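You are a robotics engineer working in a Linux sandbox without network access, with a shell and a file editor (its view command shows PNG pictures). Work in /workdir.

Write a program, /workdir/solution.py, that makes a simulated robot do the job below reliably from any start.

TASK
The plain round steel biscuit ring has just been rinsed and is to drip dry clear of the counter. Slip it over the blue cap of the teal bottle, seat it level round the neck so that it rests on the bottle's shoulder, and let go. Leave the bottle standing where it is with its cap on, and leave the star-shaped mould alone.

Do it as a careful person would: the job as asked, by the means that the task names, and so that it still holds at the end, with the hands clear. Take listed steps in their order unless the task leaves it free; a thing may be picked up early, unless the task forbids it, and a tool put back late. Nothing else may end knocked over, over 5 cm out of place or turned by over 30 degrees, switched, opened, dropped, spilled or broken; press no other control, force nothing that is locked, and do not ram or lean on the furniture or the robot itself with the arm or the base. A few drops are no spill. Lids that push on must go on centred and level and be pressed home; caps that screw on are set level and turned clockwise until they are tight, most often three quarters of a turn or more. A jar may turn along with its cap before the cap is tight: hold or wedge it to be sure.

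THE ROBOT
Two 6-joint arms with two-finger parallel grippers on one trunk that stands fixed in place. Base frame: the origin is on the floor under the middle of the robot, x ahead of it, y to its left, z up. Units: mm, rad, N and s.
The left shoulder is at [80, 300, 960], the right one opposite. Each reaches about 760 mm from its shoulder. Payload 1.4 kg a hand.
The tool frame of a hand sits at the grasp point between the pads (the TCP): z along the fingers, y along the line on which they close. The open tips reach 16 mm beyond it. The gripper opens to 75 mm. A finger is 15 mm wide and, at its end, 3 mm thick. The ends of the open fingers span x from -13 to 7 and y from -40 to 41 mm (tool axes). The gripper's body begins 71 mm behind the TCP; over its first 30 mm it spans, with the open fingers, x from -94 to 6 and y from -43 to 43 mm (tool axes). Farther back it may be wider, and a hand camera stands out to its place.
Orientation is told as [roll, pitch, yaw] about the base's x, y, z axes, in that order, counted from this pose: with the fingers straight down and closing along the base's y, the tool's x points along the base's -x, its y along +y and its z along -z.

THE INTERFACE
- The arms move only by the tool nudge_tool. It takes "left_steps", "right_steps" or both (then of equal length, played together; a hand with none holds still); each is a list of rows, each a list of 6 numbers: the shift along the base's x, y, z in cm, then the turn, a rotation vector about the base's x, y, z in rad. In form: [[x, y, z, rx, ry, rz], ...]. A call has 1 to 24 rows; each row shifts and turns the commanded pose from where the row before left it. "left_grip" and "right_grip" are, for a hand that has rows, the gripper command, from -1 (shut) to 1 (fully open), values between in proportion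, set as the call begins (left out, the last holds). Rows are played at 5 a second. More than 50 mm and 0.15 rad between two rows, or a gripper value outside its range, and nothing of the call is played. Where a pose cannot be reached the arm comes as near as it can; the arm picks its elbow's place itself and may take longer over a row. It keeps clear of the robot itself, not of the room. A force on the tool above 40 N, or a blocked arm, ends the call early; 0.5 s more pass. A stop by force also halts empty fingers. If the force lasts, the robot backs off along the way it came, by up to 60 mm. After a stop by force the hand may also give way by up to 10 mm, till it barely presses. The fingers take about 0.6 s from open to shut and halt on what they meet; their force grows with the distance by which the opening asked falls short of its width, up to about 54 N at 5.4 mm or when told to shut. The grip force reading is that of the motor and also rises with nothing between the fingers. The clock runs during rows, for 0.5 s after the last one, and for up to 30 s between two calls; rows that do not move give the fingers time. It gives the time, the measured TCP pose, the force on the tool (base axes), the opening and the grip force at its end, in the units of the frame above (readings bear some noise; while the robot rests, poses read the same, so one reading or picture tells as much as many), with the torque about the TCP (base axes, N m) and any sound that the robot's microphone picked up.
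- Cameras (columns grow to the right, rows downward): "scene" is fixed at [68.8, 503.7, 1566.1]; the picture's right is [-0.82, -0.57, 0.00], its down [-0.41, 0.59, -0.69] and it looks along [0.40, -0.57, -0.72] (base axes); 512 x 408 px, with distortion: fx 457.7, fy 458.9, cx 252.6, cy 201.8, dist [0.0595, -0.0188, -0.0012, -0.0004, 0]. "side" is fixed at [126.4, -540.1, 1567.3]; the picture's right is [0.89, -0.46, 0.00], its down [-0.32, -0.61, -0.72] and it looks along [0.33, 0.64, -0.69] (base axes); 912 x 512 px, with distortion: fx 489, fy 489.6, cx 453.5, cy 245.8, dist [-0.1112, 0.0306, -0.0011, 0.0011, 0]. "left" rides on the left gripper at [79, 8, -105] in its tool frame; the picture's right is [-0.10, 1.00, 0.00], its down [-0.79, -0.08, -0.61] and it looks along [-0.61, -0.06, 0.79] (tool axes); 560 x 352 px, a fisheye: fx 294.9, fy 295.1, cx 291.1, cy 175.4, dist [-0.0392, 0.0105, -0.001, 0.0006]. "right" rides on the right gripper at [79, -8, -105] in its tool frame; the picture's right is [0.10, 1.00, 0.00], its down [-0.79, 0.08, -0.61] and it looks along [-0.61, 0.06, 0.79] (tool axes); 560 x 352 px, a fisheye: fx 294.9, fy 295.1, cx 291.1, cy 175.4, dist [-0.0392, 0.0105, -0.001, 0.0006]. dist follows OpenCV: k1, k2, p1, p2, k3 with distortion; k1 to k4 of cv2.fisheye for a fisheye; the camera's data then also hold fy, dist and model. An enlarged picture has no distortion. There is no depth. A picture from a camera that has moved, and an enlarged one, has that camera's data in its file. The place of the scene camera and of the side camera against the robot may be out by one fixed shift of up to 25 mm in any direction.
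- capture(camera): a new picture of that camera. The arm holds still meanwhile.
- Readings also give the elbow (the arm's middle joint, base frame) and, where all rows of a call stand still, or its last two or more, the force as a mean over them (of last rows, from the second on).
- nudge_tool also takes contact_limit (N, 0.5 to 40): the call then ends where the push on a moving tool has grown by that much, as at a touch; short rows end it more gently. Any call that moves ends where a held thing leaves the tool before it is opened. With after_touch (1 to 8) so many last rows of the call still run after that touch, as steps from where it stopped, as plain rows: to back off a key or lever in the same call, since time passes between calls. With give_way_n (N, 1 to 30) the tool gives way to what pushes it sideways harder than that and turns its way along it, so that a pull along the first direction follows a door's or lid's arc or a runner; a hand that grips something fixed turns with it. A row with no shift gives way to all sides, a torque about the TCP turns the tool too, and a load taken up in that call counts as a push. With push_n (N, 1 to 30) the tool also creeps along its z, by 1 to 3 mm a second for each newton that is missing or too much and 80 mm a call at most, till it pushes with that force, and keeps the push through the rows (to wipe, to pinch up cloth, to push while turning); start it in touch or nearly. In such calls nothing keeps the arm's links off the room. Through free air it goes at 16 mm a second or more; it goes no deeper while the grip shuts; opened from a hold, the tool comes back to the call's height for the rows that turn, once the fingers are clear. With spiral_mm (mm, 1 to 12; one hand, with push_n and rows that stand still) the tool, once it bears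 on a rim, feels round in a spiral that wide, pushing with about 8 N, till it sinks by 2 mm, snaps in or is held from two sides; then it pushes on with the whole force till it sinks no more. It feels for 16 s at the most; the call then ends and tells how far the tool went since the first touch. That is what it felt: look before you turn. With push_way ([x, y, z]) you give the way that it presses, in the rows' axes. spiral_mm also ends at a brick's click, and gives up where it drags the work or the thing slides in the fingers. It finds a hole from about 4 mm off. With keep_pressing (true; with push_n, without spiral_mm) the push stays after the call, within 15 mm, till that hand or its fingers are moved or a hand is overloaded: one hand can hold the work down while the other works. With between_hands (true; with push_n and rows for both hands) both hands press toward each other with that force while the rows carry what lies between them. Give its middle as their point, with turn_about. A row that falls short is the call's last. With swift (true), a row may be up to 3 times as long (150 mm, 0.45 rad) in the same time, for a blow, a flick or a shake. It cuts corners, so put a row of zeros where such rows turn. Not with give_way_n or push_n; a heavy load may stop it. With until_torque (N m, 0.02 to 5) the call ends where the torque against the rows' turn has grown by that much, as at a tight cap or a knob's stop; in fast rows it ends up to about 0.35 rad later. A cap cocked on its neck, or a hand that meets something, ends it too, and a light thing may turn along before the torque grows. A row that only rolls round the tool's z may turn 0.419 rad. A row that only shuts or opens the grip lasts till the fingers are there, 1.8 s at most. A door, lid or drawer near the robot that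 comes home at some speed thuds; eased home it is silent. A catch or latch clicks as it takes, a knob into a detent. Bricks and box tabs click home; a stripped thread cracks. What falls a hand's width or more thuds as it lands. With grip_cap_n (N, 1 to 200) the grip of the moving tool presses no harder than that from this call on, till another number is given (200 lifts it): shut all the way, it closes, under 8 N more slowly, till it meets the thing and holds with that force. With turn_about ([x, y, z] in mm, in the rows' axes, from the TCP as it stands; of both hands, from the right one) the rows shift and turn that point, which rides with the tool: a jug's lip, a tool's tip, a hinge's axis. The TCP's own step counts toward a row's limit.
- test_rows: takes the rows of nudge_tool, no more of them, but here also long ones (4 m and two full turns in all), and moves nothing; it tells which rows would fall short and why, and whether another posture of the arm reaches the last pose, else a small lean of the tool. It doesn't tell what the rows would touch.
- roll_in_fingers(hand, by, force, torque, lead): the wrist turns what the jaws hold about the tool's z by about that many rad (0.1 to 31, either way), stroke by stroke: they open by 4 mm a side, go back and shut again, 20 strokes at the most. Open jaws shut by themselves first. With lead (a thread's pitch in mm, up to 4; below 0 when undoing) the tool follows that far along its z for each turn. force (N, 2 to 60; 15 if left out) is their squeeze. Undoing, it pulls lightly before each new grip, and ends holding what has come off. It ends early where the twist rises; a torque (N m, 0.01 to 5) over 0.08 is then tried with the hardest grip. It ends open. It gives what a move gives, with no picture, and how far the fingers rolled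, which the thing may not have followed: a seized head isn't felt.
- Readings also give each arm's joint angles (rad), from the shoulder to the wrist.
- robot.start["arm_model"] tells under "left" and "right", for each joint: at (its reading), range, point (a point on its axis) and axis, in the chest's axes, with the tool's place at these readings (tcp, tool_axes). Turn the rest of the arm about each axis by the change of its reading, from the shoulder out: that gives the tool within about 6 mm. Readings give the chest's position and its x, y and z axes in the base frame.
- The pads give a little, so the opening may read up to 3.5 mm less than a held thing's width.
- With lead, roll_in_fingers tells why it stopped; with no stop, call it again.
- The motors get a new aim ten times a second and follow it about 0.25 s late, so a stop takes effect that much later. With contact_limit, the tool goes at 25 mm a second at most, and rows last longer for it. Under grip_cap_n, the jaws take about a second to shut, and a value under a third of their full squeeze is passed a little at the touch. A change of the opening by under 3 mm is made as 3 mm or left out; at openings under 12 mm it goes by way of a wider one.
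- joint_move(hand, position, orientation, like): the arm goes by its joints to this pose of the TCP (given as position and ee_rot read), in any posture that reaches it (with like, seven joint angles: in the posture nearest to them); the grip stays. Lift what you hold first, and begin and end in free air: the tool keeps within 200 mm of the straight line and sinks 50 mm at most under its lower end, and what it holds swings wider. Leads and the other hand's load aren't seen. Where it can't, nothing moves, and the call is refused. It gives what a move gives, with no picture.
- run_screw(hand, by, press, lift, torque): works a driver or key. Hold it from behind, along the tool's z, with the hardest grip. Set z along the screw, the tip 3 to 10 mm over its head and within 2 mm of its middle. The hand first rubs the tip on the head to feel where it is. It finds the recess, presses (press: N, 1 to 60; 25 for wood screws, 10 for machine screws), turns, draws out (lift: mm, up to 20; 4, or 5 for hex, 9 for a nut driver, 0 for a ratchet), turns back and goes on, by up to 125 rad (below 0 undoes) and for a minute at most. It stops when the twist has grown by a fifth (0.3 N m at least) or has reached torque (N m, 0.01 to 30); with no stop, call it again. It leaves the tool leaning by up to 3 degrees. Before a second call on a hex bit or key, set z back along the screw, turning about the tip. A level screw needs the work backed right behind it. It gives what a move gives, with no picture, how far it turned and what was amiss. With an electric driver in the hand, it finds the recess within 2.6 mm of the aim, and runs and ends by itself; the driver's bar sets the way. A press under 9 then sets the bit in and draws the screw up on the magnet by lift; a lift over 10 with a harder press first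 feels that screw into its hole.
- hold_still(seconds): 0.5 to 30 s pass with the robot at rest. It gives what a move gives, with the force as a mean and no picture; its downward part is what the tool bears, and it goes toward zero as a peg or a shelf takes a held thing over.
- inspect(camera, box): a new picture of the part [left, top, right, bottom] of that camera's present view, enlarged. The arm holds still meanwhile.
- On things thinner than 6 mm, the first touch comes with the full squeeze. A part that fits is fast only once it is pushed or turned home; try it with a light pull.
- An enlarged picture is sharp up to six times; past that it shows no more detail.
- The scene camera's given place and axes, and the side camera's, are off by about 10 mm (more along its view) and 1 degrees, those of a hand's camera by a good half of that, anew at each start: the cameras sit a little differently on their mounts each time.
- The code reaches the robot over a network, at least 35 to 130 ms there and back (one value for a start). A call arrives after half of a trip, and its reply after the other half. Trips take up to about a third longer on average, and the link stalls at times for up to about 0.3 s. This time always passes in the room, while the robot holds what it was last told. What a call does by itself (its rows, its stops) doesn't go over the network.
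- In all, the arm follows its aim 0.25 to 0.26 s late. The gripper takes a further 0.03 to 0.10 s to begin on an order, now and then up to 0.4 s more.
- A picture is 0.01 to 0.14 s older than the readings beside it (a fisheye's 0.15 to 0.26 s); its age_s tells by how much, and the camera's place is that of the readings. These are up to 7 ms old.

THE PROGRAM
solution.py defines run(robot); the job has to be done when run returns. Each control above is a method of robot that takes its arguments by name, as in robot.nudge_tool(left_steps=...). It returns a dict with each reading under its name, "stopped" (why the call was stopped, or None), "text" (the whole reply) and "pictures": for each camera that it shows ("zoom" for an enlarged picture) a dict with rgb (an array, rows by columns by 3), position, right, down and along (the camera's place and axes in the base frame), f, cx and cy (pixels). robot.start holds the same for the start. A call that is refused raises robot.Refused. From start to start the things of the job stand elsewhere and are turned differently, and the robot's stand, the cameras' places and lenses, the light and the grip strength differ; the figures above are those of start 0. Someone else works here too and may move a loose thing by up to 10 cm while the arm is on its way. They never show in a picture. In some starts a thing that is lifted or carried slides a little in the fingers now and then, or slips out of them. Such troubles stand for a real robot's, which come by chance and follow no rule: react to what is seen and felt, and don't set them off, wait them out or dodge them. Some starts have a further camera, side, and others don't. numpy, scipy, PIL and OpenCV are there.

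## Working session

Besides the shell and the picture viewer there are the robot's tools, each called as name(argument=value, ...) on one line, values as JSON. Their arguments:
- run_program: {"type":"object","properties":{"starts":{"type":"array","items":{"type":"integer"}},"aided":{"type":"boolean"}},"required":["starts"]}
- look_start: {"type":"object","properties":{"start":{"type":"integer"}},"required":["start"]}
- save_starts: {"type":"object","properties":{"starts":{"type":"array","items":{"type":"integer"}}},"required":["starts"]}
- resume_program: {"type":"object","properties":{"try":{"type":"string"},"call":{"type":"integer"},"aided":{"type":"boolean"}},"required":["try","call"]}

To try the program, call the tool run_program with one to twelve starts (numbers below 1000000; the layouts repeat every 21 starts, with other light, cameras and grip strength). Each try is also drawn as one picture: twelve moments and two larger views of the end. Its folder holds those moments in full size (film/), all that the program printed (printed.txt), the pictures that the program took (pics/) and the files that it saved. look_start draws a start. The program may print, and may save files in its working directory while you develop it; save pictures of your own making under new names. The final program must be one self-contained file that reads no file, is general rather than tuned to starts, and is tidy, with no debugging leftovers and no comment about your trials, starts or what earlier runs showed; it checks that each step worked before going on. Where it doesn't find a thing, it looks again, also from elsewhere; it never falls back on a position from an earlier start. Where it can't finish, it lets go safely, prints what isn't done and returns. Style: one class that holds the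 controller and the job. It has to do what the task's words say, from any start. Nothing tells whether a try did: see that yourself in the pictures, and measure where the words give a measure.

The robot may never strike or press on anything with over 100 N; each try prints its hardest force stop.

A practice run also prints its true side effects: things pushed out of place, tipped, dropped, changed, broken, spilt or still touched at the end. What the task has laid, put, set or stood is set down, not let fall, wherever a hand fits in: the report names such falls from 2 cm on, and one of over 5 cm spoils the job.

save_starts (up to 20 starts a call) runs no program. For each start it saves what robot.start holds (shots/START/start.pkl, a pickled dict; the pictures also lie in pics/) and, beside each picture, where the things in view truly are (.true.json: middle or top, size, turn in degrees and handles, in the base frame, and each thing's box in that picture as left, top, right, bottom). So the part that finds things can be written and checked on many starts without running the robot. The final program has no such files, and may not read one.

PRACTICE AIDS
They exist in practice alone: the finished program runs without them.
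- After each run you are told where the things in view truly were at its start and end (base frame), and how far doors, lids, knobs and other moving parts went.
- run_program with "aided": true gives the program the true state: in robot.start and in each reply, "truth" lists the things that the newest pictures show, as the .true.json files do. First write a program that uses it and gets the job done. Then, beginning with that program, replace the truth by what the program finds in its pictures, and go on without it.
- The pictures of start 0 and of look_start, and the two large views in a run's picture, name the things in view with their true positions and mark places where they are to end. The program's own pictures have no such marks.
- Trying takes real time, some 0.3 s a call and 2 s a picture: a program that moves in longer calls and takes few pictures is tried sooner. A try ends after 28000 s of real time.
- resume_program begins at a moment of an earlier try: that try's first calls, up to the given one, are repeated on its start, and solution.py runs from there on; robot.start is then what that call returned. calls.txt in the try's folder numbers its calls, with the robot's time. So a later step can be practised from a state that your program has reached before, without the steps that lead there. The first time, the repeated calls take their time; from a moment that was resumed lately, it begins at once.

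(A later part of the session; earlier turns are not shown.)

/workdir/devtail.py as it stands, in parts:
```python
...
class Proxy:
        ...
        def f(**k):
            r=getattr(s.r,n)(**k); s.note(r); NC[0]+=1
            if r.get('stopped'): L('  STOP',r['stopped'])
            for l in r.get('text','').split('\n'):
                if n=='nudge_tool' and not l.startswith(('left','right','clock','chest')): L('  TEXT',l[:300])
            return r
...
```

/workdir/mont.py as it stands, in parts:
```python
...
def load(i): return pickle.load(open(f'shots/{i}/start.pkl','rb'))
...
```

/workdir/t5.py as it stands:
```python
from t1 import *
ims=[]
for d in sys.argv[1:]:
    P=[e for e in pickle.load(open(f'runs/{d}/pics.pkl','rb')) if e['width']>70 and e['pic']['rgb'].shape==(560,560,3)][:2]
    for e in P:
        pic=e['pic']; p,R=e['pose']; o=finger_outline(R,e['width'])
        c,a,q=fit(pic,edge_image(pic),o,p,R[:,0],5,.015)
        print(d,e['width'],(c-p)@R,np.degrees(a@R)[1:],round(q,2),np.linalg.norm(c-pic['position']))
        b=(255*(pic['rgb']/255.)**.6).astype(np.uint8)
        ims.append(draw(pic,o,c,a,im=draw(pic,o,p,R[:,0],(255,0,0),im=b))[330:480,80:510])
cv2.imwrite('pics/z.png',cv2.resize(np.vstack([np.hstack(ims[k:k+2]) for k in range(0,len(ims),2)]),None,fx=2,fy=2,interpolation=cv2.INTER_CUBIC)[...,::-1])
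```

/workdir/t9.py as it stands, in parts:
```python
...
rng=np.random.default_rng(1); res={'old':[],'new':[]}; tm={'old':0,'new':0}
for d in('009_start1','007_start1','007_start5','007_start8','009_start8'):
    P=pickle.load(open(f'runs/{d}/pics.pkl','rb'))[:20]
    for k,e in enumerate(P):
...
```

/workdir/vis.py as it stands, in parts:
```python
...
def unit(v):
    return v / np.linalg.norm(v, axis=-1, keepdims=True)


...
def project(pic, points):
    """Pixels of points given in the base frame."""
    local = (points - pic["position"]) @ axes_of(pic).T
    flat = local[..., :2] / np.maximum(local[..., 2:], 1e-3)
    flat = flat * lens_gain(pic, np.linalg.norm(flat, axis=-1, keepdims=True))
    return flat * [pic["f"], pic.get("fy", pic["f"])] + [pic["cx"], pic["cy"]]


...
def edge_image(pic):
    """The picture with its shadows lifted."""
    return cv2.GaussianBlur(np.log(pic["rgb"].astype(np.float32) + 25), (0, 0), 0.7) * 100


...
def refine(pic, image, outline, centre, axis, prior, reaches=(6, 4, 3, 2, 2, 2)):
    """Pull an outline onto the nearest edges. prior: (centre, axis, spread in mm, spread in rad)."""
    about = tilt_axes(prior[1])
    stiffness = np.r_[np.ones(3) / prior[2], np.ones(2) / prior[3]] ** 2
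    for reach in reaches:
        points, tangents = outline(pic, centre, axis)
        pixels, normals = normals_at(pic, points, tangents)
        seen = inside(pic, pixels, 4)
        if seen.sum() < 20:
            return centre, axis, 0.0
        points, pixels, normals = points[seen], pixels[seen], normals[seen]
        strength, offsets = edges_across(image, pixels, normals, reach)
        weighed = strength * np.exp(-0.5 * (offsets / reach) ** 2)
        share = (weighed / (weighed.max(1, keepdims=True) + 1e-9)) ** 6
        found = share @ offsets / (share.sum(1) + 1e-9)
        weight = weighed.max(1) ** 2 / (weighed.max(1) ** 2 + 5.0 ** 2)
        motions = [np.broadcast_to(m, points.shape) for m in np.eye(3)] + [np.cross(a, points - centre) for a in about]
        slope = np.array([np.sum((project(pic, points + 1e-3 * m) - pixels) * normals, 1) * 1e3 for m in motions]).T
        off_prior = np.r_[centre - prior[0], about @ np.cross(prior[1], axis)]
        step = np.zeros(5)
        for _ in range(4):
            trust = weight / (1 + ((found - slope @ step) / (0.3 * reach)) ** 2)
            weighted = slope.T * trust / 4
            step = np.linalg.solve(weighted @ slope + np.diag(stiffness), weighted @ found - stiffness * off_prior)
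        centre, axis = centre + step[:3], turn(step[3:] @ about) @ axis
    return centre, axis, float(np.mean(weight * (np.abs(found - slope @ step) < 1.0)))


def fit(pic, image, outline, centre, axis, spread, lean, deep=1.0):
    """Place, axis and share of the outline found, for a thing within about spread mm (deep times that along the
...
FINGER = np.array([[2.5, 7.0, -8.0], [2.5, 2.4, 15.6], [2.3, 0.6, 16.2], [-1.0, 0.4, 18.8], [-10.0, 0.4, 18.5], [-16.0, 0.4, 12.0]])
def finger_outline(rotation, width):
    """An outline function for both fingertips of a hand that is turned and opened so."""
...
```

```bash
cd /workdir && cat > t10.py <<'E'
import pickle,time,numpy as np,vis,vis_a
from vis import *
np.set_printoptions(suppress=True,precision=1,linewidth=170)
rng=np.random.default_rng(1); res={}; ims=[]
for d in('007_start1','007_start5','007_start8'):
    P=[e for e in pickle.load(open(f'runs/{d}/pics.pkl','rb')) if e['width']>70 and e['pic']['rgb'].shape==(560,560,3)]
    for k,e in enumerate(P):
        pic=e['pic']; p,R=e['pose']; o=finger_outline(R,e['width']); im=edge_image(pic)
        c,a,q=vis_a.fit(pic,im,o,p,R[:,0],5,.015,2.5,60000)
        print(d,k,(c-p)@R,round(q,2))
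        s=unit(p-pic['position'])
        for t in range(6):
            g=c+rng.normal(size=3)*3+s*rng.normal()*10
            for n,f in(('old12k',lambda:vis_a.fit(pic,im,o,g,R[:,0],4,.015,2.5,12000)),('new',lambda:vis.fit(pic,im,o,g,R[:,0],4,.015,2.5))):
                c2,a2,q2=f(); res.setdefault(n,[]).append(np.linalg.norm(c2-c)<1.5)
for n in res: print(n,np.mean(res[n]))
E
python t10.py
```

```text
Traceback (most recent call last):
  File "/workdir/t10.py", line 9, in <module>
    c,a,q=vis_a.fit(pic,im,o,p,R[:,0],5,.015,2.5,60000)
          ~~~~~~~~~^^^^^^^^^^^^^^^^^^^^^^^^^^^^^^^^^^^^
  File "/workdir/vis_a.py", line 208, in fit
    step = np.linalg.norm(sample(soft, pixels + 2 * normals) - sample(soft, pixels - 2 * normals), axis=-1)
                          ~~~~~~^^^^^^^^^^^^^^^^^^^^^^^^^^^^
  File "/workdir/vis_a.py", line 83, in sample
    values = cv2.remap(image, flat, None, cv2.INTER_LINEAR, borderMode=cv2.BORDER_REPLICATE)
cv2.error: OpenCV(4.12.0) /io/opencv/modules/imgproc/src/imgwarp.cpp:1713: error: (-215:Assertion failed) dst.cols < SHRT_MAX && dst.rows < SHRT_MAX && src.cols < SHRT_MAX && src.rows < SHRT_MAX in function 'remap'
```

```bash
cd /workdir && sed -i 's/2.5,60000/2.5,30000/' t10.py && python t10.py
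```

```text
007_start1 0 [ 12.5   1.1 -11.9] 0.73
007_start1 1 [10.9  1.8 -7.6] 0.78
007_start1 2 [  5.2  -3.3 -11.5] 0.81
007_start1 3 [  5.4  -3.5 -11.9] 0.82
007_start5 0 [-0.1  0.   0.1] 0.88
007_start5 1 [ 0.  -0.  -0.1] 0.95
007_start5 2 [-0.1  0.2 -0.1] 0.93
007_start5 3 [ 0.3 -0.2 -0.2] 1.0
007_start8 0 [-0. -0.  0.] 0.96
007_start8 1 [ 0.9 -1.1  0.9] 0.96
007_start8 2 [ 0.2 -0.2 -0.2] 0.99
007_start8 3 [-0.  -0.4 -0.1] 0.98
old12k 0.9305555555555556
new 0.9166666666666666
```

```bash
cd /workdir && sed -i 's/R\[:,0\],5,.015)/R[:,0],5,.015,2.5)/; s/\]\[:2\]$/][:4]/' t5.py && python t5.py 007_start1
```

```text
007_start1 75.0 [ 12.3   1.1 -11.4] [-1.4 -0.5] 0.74 115.14957326945311
007_start1 75.0 [ 12.5   0.5 -12.4] [-1.3 -0.3] 0.75 114.24134484348097
007_start1 75.0 [  5.2  -3.3 -11.5] [-1.1 -0.4] 0.81 114.4138040090049
007_start1 75.0 [  5.4  -3.5 -11.9] [-1.3 -0.5] 0.83 114.01432147626531
```

View /workdir/pics/z.png

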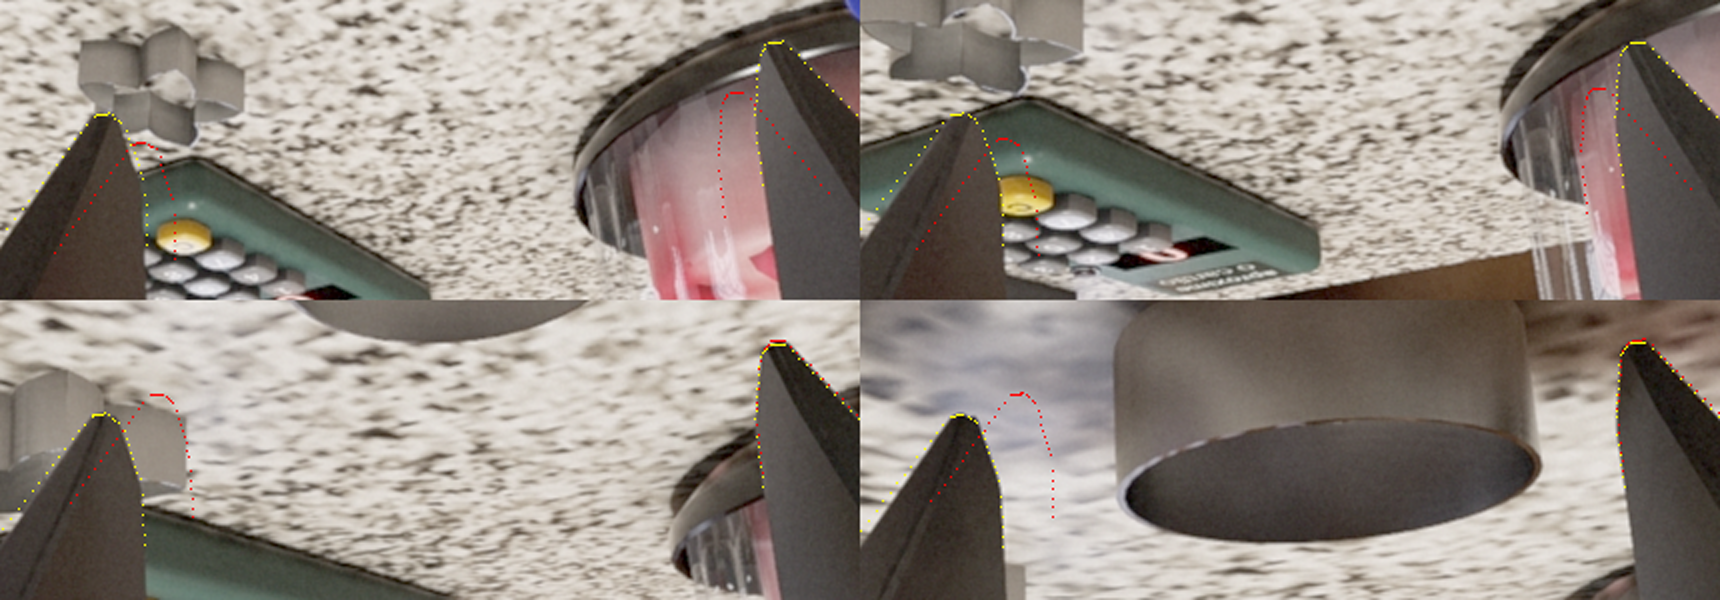

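```bash
cd /workdir && python - <<'E'
s=open('vis.py').read()
a="    return centre, axis, float(np.mean(weight * (np.abs(found - slope @ step) < 1.0)))\n"
assert a in s
s=s.replace(a,'''    matched = (weight * (np.abs(found - slope @ step) < 1.0))[np.argsort(pixels[:, 0])]
    return centre, axis, min(half.mean() for half in np.array_split(matched, 2))
''').replace('"""Pull an outline onto the nearest edges. prior: (centre, axis, spread in mm, spread in rad)."""','''"""Pull an outline onto the nearest edges; also gives the share of it that lies on edges, on its worse side.
    prior: (centre, axis, spread in mm, spread in rad)."""''')
open('vis.py','w').write(s)
E
cat > t11.py <<'E'
import pickle,time,numpy as np,vis
from vis import *
from scipy.optimize import minimize
np.set_printoptions(suppress=True,precision=2,linewidth=170)
E=[]
for d in('007_start1','007_start5','007_start8'):
    E+=[e for e in pickle.load(open(f'runs/{d}/pics.pkl','rb')) if e['width']>70 and e['pic']['rgb'].shape==(560,560,3)][2:4]
E+=[e for e in pickle.load(open('runs/006_start0/log.pkl','rb')) if e['tag'] in('hover','down')]
S=[]
for e in E:
    pic=e['pic']; p,R=e['pose']; im=edge_image(pic); c,a,q=fit(pic,im,finger_outline(R,e['width']),p,R[:,0],4,.015,2.5); S.append((pic,im,R,e['width'],c,a)); print(round(q,2),(c-p)@R)
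F0=vis.FINGER.copy(); cam=np.array([79,-37.5,-105])
def ev(F):
    vis.FINGER=F
    return np.array([refine(pic,im,finger_outline(R,w),c,a,(c,R[:,0],10,.015),(4,3,2,2))[2] for pic,im,R,w,c,a in S])
best=ev(F0).mean(); F=F0
for i in (0,1,0,4,5,1):
    for t in (-8,-4,4,8,12,16,24):
        G=F0.copy() if 0 else F.copy(); G[i]+=t*unit(G[i]-cam); v=ev(G)
        if v.mean()>best+.003: best=v.mean(); B=G; print(i,t,G[i],v)
    F=B if 'B' in dir() else F
print(F)
E
python t11.py
```

```text
0.75 [  5.22  -3.32 -11.46]
0.69 [  5.38  -3.53 -11.88]
0.89 [-0.06  0.18 -0.1 ]
0.99 [ 0.3  -0.16 -0.22]
0.99 [ 0.22 -0.15 -0.25]
0.97 [-0.04 -0.41 -0.14]
0.63 [ 2.22  1.86 -2.35]
0.97 [ 2.37  2.1  -4.3 ]
0 4 [ 0.17  8.36 -5.05] [0.8  0.7  0.98 0.99 0.99 0.97 0.75 1.  ]
0 8 [-2.16  9.71 -2.09] [0.89 0.94 0.85 0.87 0.99 0.97 0.82 1.  ]
[[ -2.16   9.71  -2.09]
 [  2.5    2.4   15.6 ]
 [  2.3    0.6   16.2 ]
 [ -1.     0.4   18.8 ]
 [-10.     0.4   18.5 ]
 [-16.     0.4   12.  ]]
```

```bash
cd /workdir && grep -E "\]  to" runs/009_start8/log.txt | sed -n 1,62p | cut -c1-125
```

```text
[4]  to [ 397.1 -297.9  984.3] tilt 15.0 err [-0.9  0.5 -1.4] [ 0.1  0.1 -0.1] F [-0.3, 0.5, -2.2] w 75.0
[5]  to [ 372.1 -192.5 1074.6] tilt 30.0 err [-0.1  0.8  0.9] [ 0.2 -0.2  0.5] F [1.4, -0.4, -1.0] w 75.0
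[6]  to [ 474.4 -157.3 1083. ] tilt 32.0 err [-0.4  2.1 -0.5] [-0.   0.3  0.2] F [-5.6, -1.9, -4.0] w 75.0
[10]  to [ 588.2 -128.4 1017.8] tilt 38.0 err [ 0.2  0.2 -2.4] [-0.2  0.5 -0.2] F [1.2, 0.0, 1.2] w 75.0
[12]  to [ 623.2 -119.6  957. ] tilt 49.0 err [0.1 0.8 0.6] [-0.2 -0.1 -0.3] F [5.2, 1.5, 0.9] w 75.0
[14]  to [ 636.5 -115.4  915.3] tilt 49.0 err [ 0.4 -0.   3.6] [-0.1  0.1 -0. ] F [-1.0, -0.1, 2.0] w 75.0
[15]  to [ 636.5 -115.4  915.3] tilt 49.0 err [ 0.6 -0.3  2.6] [-0.1  0.1 -0. ] F [-0.2, 0.7, 1.6] w 75.0
[16]  to [ 636.5 -115.4  915.3] tilt 49.0 err [-0.8 -0.  -1.5] [-0.1  0.1  0. ] F [2.4, 1.3, -0.3] w 75.0
[20]  to [ 636.2 -115.6  938.9] tilt 49.0 err [-1.  -0.2 -5. ] [-0.3  0.6  0. ] F [0.2, 1.2, -2.4] w 48.8
[21]  to [ 579.1 -133.9 1069.8] tilt 49.0 err [ 0.5 -1.  -1.9] [-0.1  0.3  0. ] F [1.7, 1.2, -0.8] w 48.8
[22]  to [ 547.4   -3.7 1069.3] tilt 49.0 err [-1.2  0.1  1.1] [0.1 0.2 0.3] F [-10.8, -5.9, -5.8] w 48.6
[24]  to [ 581.1   15.  1051.4] tilt 51.2 err [-1.2 -1.1 -3.1] [-0.4  0.5 -0.1] F [2.0, 1.9, 1.9] w 48.6
[25]  to [ 581.1   15.  1051.4] tilt 51.2 err [ 1.  -0.1 -4. ] [-0.1  0.3  0. ] F [-0.9, -0.5, -1.4] w 48.6
[26]  to [ 581.1   15.  1051.4] tilt 51.2 err [-1.2  0.4 -0.9] [-0.2  0.3  0.1] F [1.5, 1.2, 0.8] w 48.6
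[28]  to [ 580.1   15.2 1009.7] tilt 49.6 err [-1.1 -0.5  1.2] [-0.1 -0.  -0.1] F [4.3, 2.3, 1.8] w 48.6
[30]  to [ 581.5   15.4 1008.1] tilt 49.7 err [-0.1 -1.4  3.8] [ 0.1 -0.3  0.1] F [-5.8, -4.0, -1.9] w 48.6
[31]  to [ 581.5   15.4 1008.1] tilt 49.7 err [-0.1  1.1  3. ] [ 0.1 -0.5  0.2] F [-7.0, -5.1, -3.4] w 48.6
[32]  to [ 581.5   15.4 1008.1] tilt 49.7 err [ 0.4 -0.5  1.9] [-0.1 -0.1  0.1] F [-0.2, 0.3, 1.4] w 48.6
[33]  to [ 581.5   15.4 1008.1] tilt 49.7 err [-0.3 -0.9  2.5] [-0.1 -0.1 -0. ] F [2.7, 2.3, 1.3] w 48.6
[35]  to [581.9  15.1 996.9] tilt 49.7 err [-0.6 -0.1  6.1] [ 0.1 -0.4 -0.1] F [6.1, 3.1, 3.9] w 48.6
[39]  to [584.3  16.5 999.4] tilt 41.9 err [-9.2 -5.6 -6.8] [ 0.7 -1.3 -0.2] F [-0.6, 0.2, -1.1] w 74.6
[40]  to [584.3  16.5 999.4] tilt 41.9 err [-9.2 -6.   1.3] [ 0.6 -1.  -0.1] F [3.9, 1.9, 1.3] w 74.6
[41]  to [584.3  16.5 999.4] tilt 41.9 err [-8.3 -5.  -8.9] [ 0.2 -0.3 -0.1] F [2.0, 0.8, 0.7] w 74.6
[42]  to [584.3  16.5 999.4] tilt 41.9 err [-9.7 -6.   0. ] [ 0.4 -0.7 -0.1] F [1.6, 1.5, 0.5] w 74.6
[44]  to [583.5  15.4 999.1] tilt 41.9 err [-8.9 -4.9 -5.1] [ 0.1 -0.3 -0. ] F [1.7, 1.5, 0.2] w 74.6
[45]  to [583.5  15.4 999.1] tilt 41.9 err [-8.8 -5.3 -7.5] [-0. -0. -0.] F [2.5, 1.2, 0.4] w 74.6
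[46]  to [583.5  15.4 999.1] tilt 41.9 err [-7.8 -4.9  3.5] [ 0.7 -1.2 -0.1] F [1.3, 1.3, -0.3] w 74.6
[47]  to [583.5  15.4 999.1] tilt 41.9 err [-9.  -5.  -6.1] [ 0.1 -0.1 -0. ] F [2.8, 1.4, 0.6] w 74.6
[49]  to [583.7  15.6 999.2] tilt 41.9 err [-9.  -5.4 -6.1] [ 0.  -0.1 -0.1] F [1.9, 1.0, 0.2] w 74.6
[50]  to [583.7  15.6 999.2] tilt 41.9 err [-9.  -5.4 -6.1] [ 0.  -0.1 -0.1] F [1.8, 1.6, -0.5] w 74.6
[51]  to [583.7  15.6 999.2] tilt 41.9 err [-8.7 -5.4 -8.4] [-0.  -0.  -0.1] F [3.1, 2.7, -0.5] w 74.6
[52]  to [583.7  15.6 999.2] tilt 41.9 err [-9.  -5.8 -8.4] [-0.  -0.  -0.1] F [2.3, 2.1, -1.1] w 74.6
[57]  to [ 574.1   10.  1004.5] tilt 50.6 err [-0.5  1.4 -1.8] [0.3 0.2 0.2] F [-4.9, -3.0, -4.1] w 48.6
[59]  to [576.2  12.4 999.6] tilt 50.5 err [-1.4  0.2  3.1] [ 0.4 -0.2  0.2] F [-5.3, -3.1, -2.0] w 48.6
[60]  to [576.2  12.4 999.6] tilt 50.5 err [-1.3  0.3  3. ] [ 0.4 -0.2  0.2] F [-6.0, -3.7, -2.0] w 48.6
[61]  to [576.2  12.4 999.6] tilt 50.5 err [-1.3  0.4  3. ] [ 0.4 -0.2  0.2] F [-5.8, -4.3, -1.0] w 48.6
[62]  to [576.2  12.4 999.6] tilt 50.5 err [-1.3  0.4  3. ] [ 0.4 -0.2  0.2] F [-4.9, -3.2, -1.5] w 48.6
[64]  to [575.5  13.1 988. ] tilt 50.6 err [1.2 1.8 3.7] [ 0.4 -0.6 -0. ] F [2.8, 1.0, 3.3] w 48.6
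[68]  to [585.9  20.1 998.1] tilt 48.9 err [0.7 0.9 3.3] [ 0.1 -0.4  0.2] F [-4.9, -2.5, -1.4] w 74.6
[69]  to [585.9  20.1 998.1] tilt 48.9 err [ 1.8 -0.6  0.9] [ 0.2 -0.4  0. ] F [3.3, 1.5, 0.8] w 74.6
[70]  to [585.9  20.1 998.1] tilt 48.9 err [ 0.6  1.2 -1.8] [ 0.  -0.1  0.2] F [3.6, 1.9, 2.1] w 74.6
[71]  to [585.9  20.1 998.1] tilt 48.9 err [ 0.4 -0.4  6.5] [ 0.1 -0.3  0. ] F [-4.5, -2.1, -1.7] w 74.6
[73]  to [586.9  19.1 998.8] tilt 48.9 err [ 0.  -0.3  5.9] [ 0.2 -0.4  0. ] F [0.0, 0.6, 0.0] w 74.6
[74]  to [586.9  19.1 998.8] tilt 48.9 err [ 0.5  0.6 -1.5] [ 0.1 -0.1 -0. ] F [1.4, 0.6, 0.6] w 74.6
[79]  to [ 590.5   20.9 1010.9] tilt 49.1 err [-1.2 -0.7  1.7] [ 0.2 -0.2  0.1] F [-5.5, -2.9, -1.7] w 49.0
[81]  to [ 589.    19.2 1005.5] tilt 49.1 err [ 0.2 -0.  -3.8] [-0.2  0.1  0. ] F [2.4, 2.2, 0.3] w 49.0
[82]  to [ 589.    19.2 1005.5] tilt 49.1 err [-0.4  0.4 -3.8] [-0.3  0.2  0. ] F [1.2, 0.8, -0.8] w 49.0
[83]  to [ 589.    19.2 1005.5] tilt 49.1 err [-0.4  0.1 -3.7] [-0.1  0.4  0.2] F [0.9, 1.5, -0.8] w 49.0
[84]  to [ 589.    19.2 1005.5] tilt 49.1 err [-0.4  0.1 -3.5] [-0.1  0.3  0. ] F [1.5, 0.4, -0.9] w 49.0
[86]  to [593.4  20.  985. ] tilt 49.2 err [ 0.9  1.9 13.7] [ 1.  -1.4  0.1] F [4.7, 3.8, 4.4] w 49.0
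[90]  to [593.5  21.6 998.8] tilt 49.4 err [-0.1 -0.3  2.7] [ 0.3 -0.5  0.1] F [-6.0, -2.9, -2.2] w 75.0
[91]  to [593.5  21.6 998.8] tilt 49.4 err [ 0.3 -0.5  2.8] [ 0.1 -0.3 -0.1] F [-5.4, -2.8, -2.1] w 75.0
[92]  to [593.5  21.6 998.8] tilt 49.4 err [ 0.2 -0.4  2.7] [ 0.2 -0.3  0. ] F [0.2, 0.9, 0.5] w 75.0
[93]  to [593.5  21.6 998.8] tilt 49.4 err [-0.4  0.6  2.6] [ 0.2 -0.3  0. ] F [0.1, 0.5, 0.5] w 75.0
[98]  to [ 595.3   24.  1012.3] tilt 50.0 err [-1.7  0.1 -3.6] [ 0.1  0.4 -0. ] F [1.9, 0.1, 0.1] w 48.8
[100]  to [ 594.3   27.8 1007.5] tilt 50.0 err [-1.4 -0.5 -0.2] [-0.1  0.  -0.1] F [0.6, 0.3, 2.1] w 48.8
[102]  to [593.5  27.8 985.4] tilt 50.0 err [ 3.   0.6 15.1] [ 0.6 -1.8 -0.1] F [5.0, 2.3, 3.5] w 48.8
[106]  to [597.8  29.2 998.6] tilt 48.4 err [-1.6 -1.8 -8.1] [-0.7  0.6 -0.3] F [2.9, 2.4, 0.7] w 74.8
[107]  to [597.8  29.2 998.6] tilt 48.4 err [ -2.2  -2.1 -13.4] [-0.9  0.8 -0.2] F [-0.3, 0.6, -1.0] w 74.8
[108]  to [597.8  29.2 998.6] tilt 48.4 err [-1.6 -1.6 -2.1] [-0.2 -0.  -0.1] F [-3.2, -0.6, -0.1] w 74.8
[109]  to [597.8  29.2 998.6] tilt 48.4 err [ 0.3 -0.9  2.7] [ 0.1 -0.6 -0.1] F [-3.6, -1.5, -0.1] w 74.8
[111]  to [598.2  25.7 997.7] tilt 48.4 err [1.  0.4 4.5] [ 0.4 -0.6 -0.1] F [-1.7, 0.7, -0.4] w 74.8
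```

```bash
cd /workdir && ls && cat vis.py
```

```text
__pycache__
aided_old.py
build.sh
cal.py
core.py
devtail.py
exp1.py
exp2.py
job.py
kin.py
mont.py
pics
prof.py
runs
shots
show.py
solution.py
start0
summ.py
t1.py
t10.py
t11.py
t2.py
t3.py
t4.py
t5.py
t6.py
t7.py
t8.py
t9.py
vis.py
vis_a.py
xlib.py
import cv2
import numpy as np
from scipy.linalg import block_diag
from scipy.spatial.transform import Rotation

UP = np.array([0.0, 0.0, 1.0])
RING_RADIUS, RING_HEIGHT = 25.55, 18.0
# The bottle's outline as (depth under the cap's top, radius).
CAP_RADIUS, CAP_HEIGHT, BOTTLE_HEIGHT = 14.9, 16.0, 119.0
BODY = np.array([[23, 16.05], [50, 32.2], [53, 33.7], [56, 34.6], [61, 35.5], [112, 35.5]])
SEAT_DEPTH = 27.5  # of the seated ring's middle under the cap's top

HANDS = ("left", "right")
DOWN = np.diag([-1.0, 1.0, -1.0])
LEVER = 200.0  # mm that count as much as one rad
LEAD_UP = np.array([3, 7, 0, 5, 5, 3, 4]) * 1e-3
LEAD_DOWN = np.array([3, 13, 0, 5, 5, 3, 4]) * 1e-3
CLOSE_BOX = [165, 0, 405, 220]
GRIP_FORCE = 40
GRASP_BEHIND, GRASP_OVER = 9.0, 5.5  # the TCP from the ring's middle
TILTS = (38, 41, 44, 47, 49)  # past the last, the hand's camera would touch the counter
SWINGS = np.radians([0, -12, 12, -24, 24, -36, 36, -50, 50])
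# Balls (x, y, z, radius) in tool axes that enclose the open fingers, the gripper's body and its camera.
HAND_SHAPE = np.array(
    [[x, side * y, z, radius] for side in (-1, 1)
     for x, y, z, radius in ((-4, 39, 12, 6), (-8, 40, -12, 11), (-18, 40, -42, 16), (-15, 32, -85, 22), (-70, 32, -85, 25))]
    + [[-44, 0, -130, 40], [-44, 0, -180, 45], [30, 0, -120, 14], [79, 0, -105, 26]], float)


def unit(v):
    return v / np.linalg.norm(v, axis=-1, keepdims=True)


def turn(vector):
    return cv2.Rodrigues(np.asarray(vector, float))[0]


def turn_of(matrix):
    return Rotation.from_matrix(matrix).as_rotvec()


def axes_of(pic):
    return np.array([pic["right"], pic["down"], pic["along"]])


def lens_gain(pic, r):
    """By how much the lens scales a pinhole radius r."""
    k = pic.get("dist")
    if k is None:
        return np.ones_like(r)
    if pic["model"] == "fisheye":
        t = np.arctan(r)
        return t * np.polyval([k[3], k[2], k[1], k[0], 1], t * t) / np.maximum(r, 1e-9)
    return np.polyval([k[4], k[1], k[0], 1], np.minimum(r * r, 2.0))


def project(pic, points):
    """Pixels of points given in the base frame."""
    local = (points - pic["position"]) @ axes_of(pic).T
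    flat = local[..., :2] / np.maximum(local[..., 2:], 1e-3)
    flat = flat * lens_gain(pic, np.linalg.norm(flat, axis=-1, keepdims=True))
    return flat * [pic["f"], pic.get("fy", pic["f"])] + [pic["cx"], pic["cy"]]


def ray(pic, pixel):
    """Unit direction, in the base frame, in which a pixel looks."""
    seen = (np.asarray(pixel, float) - [pic["cx"], pic["cy"]]) / [pic["f"], pic.get("fy", pic["f"])]
    flat = seen
    for _ in range(30):
        flat = seen / lens_gain(pic, np.linalg.norm(flat, keepdims=True))
    return unit(np.append(flat, 1.0) @ axes_of(pic))


def inside(pic, pixels, margin=0.0):
    """Which pixels lie in the picture and not in its hidden part."""
    rows, columns = pic["rgb"].shape[:2]
    within = np.all((pixels >= margin) & (pixels <= np.array([columns, rows]) - 1 - margin), axis=-1)
    return within & (sample(pic["hidden"], pixels) == 0) if "hidden" in pic else within


def sample(image, pixels):
    """Values of an image at an array of pixels."""
    flat = pixels.reshape(-1, pixels.shape[-2], 2).astype(np.float32)
    values = cv2.remap(image, flat, None, cv2.INTER_LINEAR, borderMode=cv2.BORDER_REPLICATE)
    return values.reshape(pixels.shape[:-1] + image.shape[2:])


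def facing(pic, centre, axis):
    """Axes of a round thing (toward the camera, across, its own) and the camera's place in them."""
    sight = pic["position"] - centre
    toward = unit(sight - axis * (sight @ axis))
    return np.array([toward, np.cross(axis, toward), axis]), sight @ toward, sight @ axis


def arc(radius, height, angles):
    points = np.c_[radius * np.cos(angles), radius * np.sin(angles), np.full(len(angles), height)]
    return points, np.c_[-np.sin(angles), np.cos(angles), np.zeros(len(angles))]


def ring_outline(pic, centre, axis):
    """Points and tangents of the ring's edges that the camera sees; centre is the ring's middle."""
    frame, far, high = facing(pic, centre, axis)
    half, angles = RING_HEIGHT / 2, np.linspace(-np.pi, np.pi, 72, endpoint=False)
    parts = []
    for height in (half, -half):
        points, tangents = arc(RING_RADIUS, height, angles)
        sight = [far, 0, high] - points
        share = -2 * np.sum(points[:, :2] * sight[:, :2], 1) / np.sum(sight[:, :2] ** 2, 1)
        seen = (share <= 0) | (np.abs(height + share * sight[:, 2]) > half + 0.5)
        parts.append((points[seen], tangents[seen]))
    side = np.arccos(min(1.0, RING_RADIUS / far))
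    for height in np.linspace(-half + 1.5, half - 1.5, 9):
        parts.append((arc(RING_RADIUS, height, np.array([-side, side]))[0], np.tile(UP, (2, 1))))
    points, tangents = map(np.vstack, zip(*parts))
    return centre + points @ frame, tangents @ frame


def bottle_outline(pic, top, axis):
    """Points and tangents of the bottle's edges that the camera sees; top is the middle of the cap's top."""
    frame, far, high = facing(pic, top, axis)
    depths = np.r_[np.arange(2.0, CAP_HEIGHT - 1, 1.5), np.arange(BODY[0, 0] + 1, BODY[-1, 0], 2.0)]
    radii = np.where(depths < CAP_HEIGHT, CAP_RADIUS, np.interp(depths, *BODY.T))
    slopes = np.interp(depths + 0.5, *BODY.T) - np.interp(depths - 0.5, *BODY.T)
    cosines = (radii - slopes * (depths + high)) / far
    parts = []
    for depth, radius, slope, cosine in zip(depths, radii, slopes, cosines):
        if abs(cosine) < 0.9:
            points, _ = arc(radius, -depth, np.arccos(cosine) * np.array([-1, 1]))
            parts.append((points, unit(np.c_[slope * points[:, :2] / radius, [-1, -1]])))
    half_circle = np.linspace(-1.25, 1.25, 17)
    parts.append(arc(CAP_RADIUS - 0.6, -0.2, half_circle + (np.pi if high > 0 else 0)))
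    parts.append(arc(CAP_RADIUS - 0.2, -CAP_HEIGHT, half_circle))
    parts.append(arc(BODY[-1, 1] - 0.8, 1.5 - BOTTLE_HEIGHT, half_circle))
    points, tangents = map(np.vstack, zip(*parts))
    return top + points @ frame, tangents @ frame


def edge_image(pic):
    """The picture with its shadows lifted."""
    return cv2.GaussianBlur(np.log(pic["rgb"].astype(np.float32) + 25), (0, 0), 0.7) * 100


def colour_image(pic):
    """How much more green and blue than red each pixel holds."""
    rgb = cv2.GaussianBlur(pic["rgb"].astype(np.float32), (0, 0), 0.7)
    return np.maximum(rgb[..., 1:] - rgb[..., :1], 0)


def normals_at(pic, points, tangents):
    pixels = project(pic, points)
    along = project(pic, points + 0.2 * tangents) - pixels
    return pixels, unit(along[..., ::-1] * [1, -1] + 1e-9)


def edges_across(image, pixels, normals, reach):
    """Edge strength along each normal, and the offsets at which it was taken."""
    offsets = np.arange(-reach - 1, reach + 1.01, 0.5)
    line = pixels[:, None] + offsets[:, None] * normals[:, None]
    aside = normals[:, None, ::-1] * [1, -1]
    profile = np.mean([sample(image, line + k * aside) for k in (-2, -1, 0, 1, 2)], 0)
    return np.linalg.norm(profile[:, 3:-1] - profile[:, 1:-3], axis=-1), offsets[2:-2]


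def tilt_axes(axis):
    first = unit(np.cross(axis, UP if abs(axis[2]) < 0.7 else [0.0, 1.0, 0.0]))
    return np.array([first, np.cross(axis, first)])


def refine(pic, image, outline, centre, axis, prior, reaches=(6, 4, 3, 2, 2, 2)):
    """Pull an outline onto the nearest edges; also gives the share of it that lies on edges, on its worse side.
    prior: (centre, axis, spread in mm, spread in rad)."""
    about = tilt_axes(prior[1])
    stiffness = np.r_[np.ones(3) / prior[2], np.ones(2) / prior[3]] ** 2
    for reach in reaches:
        points, tangents = outline(pic, centre, axis)
        pixels, normals = normals_at(pic, points, tangents)
        seen = inside(pic, pixels, 4)
        if seen.sum() < 20:
            return centre, axis, 0.0
        points, pixels, normals = points[seen], pixels[seen], normals[seen]
        strength, offsets = edges_across(image, pixels, normals, reach)
        weighed = strength * np.exp(-0.5 * (offsets / reach) ** 2)
        share = (weighed / (weighed.max(1, keepdims=True) + 1e-9)) ** 6
        found = share @ offsets / (share.sum(1) + 1e-9)
        weight = weighed.max(1) ** 2 / (weighed.max(1) ** 2 + 5.0 ** 2)
        motions = [np.broadcast_to(m, points.shape) for m in np.eye(3)] + [np.cross(a, points - centre) for a in about]
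        slope = np.array([np.sum((project(pic, points + 1e-3 * m) - pixels) * normals, 1) * 1e3 for m in motions]).T
        off_prior = np.r_[centre - prior[0], about @ np.cross(prior[1], axis)]
        step = np.zeros(5)
        for _ in range(4):
            trust = weight / (1 + ((found - slope @ step) / (0.3 * reach)) ** 2)
            weighted = slope.T * trust / 4
            step = np.linalg.solve(weighted @ slope + np.diag(stiffness), weighted @ found - stiffness * off_prior)
        centre, axis = centre + step[:3], turn(step[3:] @ about) @ axis
    matched = (weight * (np.abs(found - slope @ step) < 1.0))[np.argsort(pixels[:, 0])]
    return centre, axis, min(half.mean() for half in np.array_split(matched, 2))


def fit(pic, image, outline, centre, axis, spread, lean, deep=1.0):
    """Place, axis and share of the outline found, for a thing within about spread mm (deep times that along the
    line of sight) and lean rad of a guess. Trial poses are bred from the best, then pulled onto the edges."""
    sight, random = unit(centre - pic["position"]), np.random.default_rng(0)
    points, tangents = (part[::2] for part in outline(pic, centre, axis))
    scatter = block_diag(spread * (np.eye(3) + (deep - 1) * np.outer(sight, sight)), lean * tilt_axes(axis))
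    trials = np.zeros((1, 6))
    for count, width, blur in ((5000, 1.0, 2.5), (20, 0.25, 2.0), (20, 0.1, 1.2)):
        trials = np.repeat(trials[:100], count, 0)
        trials += width * random.normal(size=(len(trials), 5)) @ scatter
        moved = points + trials[:, None, :3] + np.cross(trials[:, None, 3:], points - centre)
        pixels, normals = normals_at(pic, moved, tangents)
        soft, across = cv2.GaussianBlur(image, (0, 0), blur), 1.3 * blur * normals
        step = np.linalg.norm(sample(soft, pixels + across) - sample(soft, pixels - across), axis=-1)
        trials = trials[np.argsort(-np.mean(step / (step + 15) * inside(pic, pixels), 1))]
    prior = (centre, axis, spread * deep, lean)
    starts = [np.zeros(6), *trials[[0, 1, 3, 7, 15, 30, 60, 120, 240, 480]]]
    fits = [refine(pic, image, outline, centre + start[:3], turn(start[3:]) @ axis, prior) for start in starts]
    return max(fits, key=lambda found: found[2])


def fit_ring(pic, centre, axis, spread, lean, deep=1.0):
    """Like fit, for the ring; the share is marked down unless the near wall is in view and plain from top to bottom."""
    image = edge_image(pic)
    centre, axis, quality = fit(pic, image, ring_outline, centre, axis, spread, lean, deep)
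    wall = np.stack([arc(RING_RADIUS, height, np.linspace(-0.9, 0.9, 25))[0] for height in np.linspace(-6, 6, 6)], 1)
    pixels = project(pic, centre + wall @ facing(pic, centre, axis)[0])
    rough = np.abs(np.diff(sample(image, pixels).mean(-1), 2, axis=1)).mean()
    return centre, axis, quality * inside(pic, pixels).mean() * np.interp(rough, [7, 13], [1, 0.3])


# One open finger's outline as the hand camera sees it: (x, distance outward from the pad, z) in tool axes.
FINGER = np.array([[2.5, 7.0, -8.0], [2.5, 2.4, 15.6], [2.3, 0.6, 16.2], [-1.0, 0.4, 18.8], [-10.0, 0.4, 18.5], [-16.0, 0.4, 12.0]])


def finger_outline(rotation, width):
    """An outline function for both fingertips of a hand that is turned and opened so."""
    points, tangents = [], []
    for side in (-1, 1):
        corners = (FINGER + [0, width / 2, 0]) * [1, side, 1]
        for start, end, count in zip(corners, corners[1:], (14, 8, 4, 8, 6)):
            points.extend(np.linspace(start, end, count + 2)[1:-1])
            tangents.extend([unit(end - start)] * count)
    points, tangents = np.array(points) @ rotation.T, np.array(tangents) @ rotation.T

    def outline(pic, tcp, axis):
        roll = turn(np.cross(rotation[:, 0], axis))
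        return tcp + points @ roll.T, tangents @ roll.T
    return outline


def around(pic, centres, pattern):
    """Pixels of a pattern (toward the camera, across, up) laid round each of the centres."""
    toward = unit((pic["position"] - centres) * [1, 1, 0])
    frames = np.stack([toward, np.cross(UP, toward), np.broadcast_to(UP, toward.shape)], 1)
    return project(pic, centres[:, None] + pattern @ frames)


def bottle_guesses(pic):
    """(likeness, top of the cap) for each blue patch, by how well a teal bottle fits under it; best first."""
    red, green, blue = np.moveaxis(cv2.GaussianBlur(pic["rgb"], (0, 0), 0.8).astype(np.float32) + 6, -1, 0)
    is_blue = (blue > 1.5 * green) & (blue > 1.7 * red)
    is_teal = (green > 1.25 * red) & (blue > 1.1 * red) & (blue < 1.5 * green)
    masks = np.dstack([is_blue, is_teal]).astype(np.float32)
    body = np.array([[0, t * np.interp(d, *BODY.T), -d] for d in range(42, 112, 8) for t in (-0.9, -0.8, 0, 0.8, 0.9)])
    beside = np.array([[0, t * BODY[-1, 1], -d] for d in range(56, 112, 8) for t in (-1.2, -1.1, 1.1, 1.2)])
    cap = np.array([[0, t * CAP_RADIUS, -d] for d in (3, 7, 11) for t in (-0.7, 0, 0.7)])
    beside_cap = np.array([[0, t * CAP_RADIUS, -d] for d in (3, 7, 11) for t in (-1.4, 1.4)])
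    _, _, stats, middles = cv2.connectedComponentsWithStats(is_blue.astype(np.uint8))
    guesses = []
    for area, middle in zip(stats[1:, 4], middles[1:]):
        if area >= 12:
            size = pic["f"] * 29 / np.sqrt(area)
            tops = pic["position"] + np.outer(size * np.geomspace(0.6, 1.4, 30), ray(pic, middle)) + UP * CAP_HEIGHT / 2
            share = [sample(masks, around(pic, tops, part)).mean(1) for part in (body, beside, cap, beside_cap)]
            likeness = np.maximum(share[0] - share[1], 0)[:, 1] * np.maximum(share[2] - share[3], 0)[:, 0]
            best = likeness >= 0.95 * likeness.max()
            guesses.append((float(likeness.max()), tops[best].mean(0)))
    return sorted((guess for guess in guesses if guess[0] > 0.15), key=lambda guess: -guess[0])


def ring_guesses(pic, middle, span, count=5):
    """(likeness, centre) of the places within span mm of middle, at its height, that look most like a smooth grey
    wall standing on the brighter counter; best first."""
    steps = [np.arange(-s, s + 1, 2.5) for s in span]
    centres = middle + np.stack(np.meshgrid(*steps, [0.0]), -1).reshape(-1, 3)
    centres = centres[inside(pic, project(pic, centres), 6)]
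    angles = np.linspace(-np.pi, np.pi, 24, endpoint=False)
    wall, _ = arc(RING_RADIUS, 0, angles)
    rise = -np.outer(np.cos(angles), UP)
    pattern = np.stack([wall - 4 * rise, wall, wall + 4 * rise]
                       + [wall * (1 + gap / RING_RADIUS) + rise * RING_HEIGHT / 2 for gap in (5, 9, 13)]
                       + [wall * [0.1, 0.5, 0]], 1)
    broad = np.abs(np.cos(angles)) > 0.45
    image = np.log(pic["rgb"].astype(np.float32) + 10)
    likeness = np.zeros(len(centres))
    for first in range(0, len(centres), 4000):
        part = slice(first, first + 4000)
        values = sample(image, around(pic, centres[part], pattern.reshape(-1, 3))).reshape(-1, 24, 7, 3)
        step = values[:, :, 3:6].mean(2) - values[:, :, :3].mean(2)
        darker = step.mean(-1).reshape(-1, 8, 3).mean(-1)
        rough = values[:, broad, :3].mean(-1).std(-1).mean(1)
        tinted = np.ptp(step.mean(1), axis=-1)
        hollow = values[:, :, 6].mean((1, 2)) - values[:, :, :3].mean((1, 2, 3))
        likeness[part] = (np.minimum(darker, 0.4).mean(1) + np.minimum(hollow, 0.2)
                          - 2 * rough - np.maximum(tinted - 0.1, 0))
    guesses = []
    while len(guesses) < count and likeness.size and likeness.max() > 0:
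        best = likeness.argmax()
        guesses.append((float(likeness[best]), centres[best]))
        likeness[np.linalg.norm(centres - centres[best], axis=1) < 25] = 0
    return guesses
```

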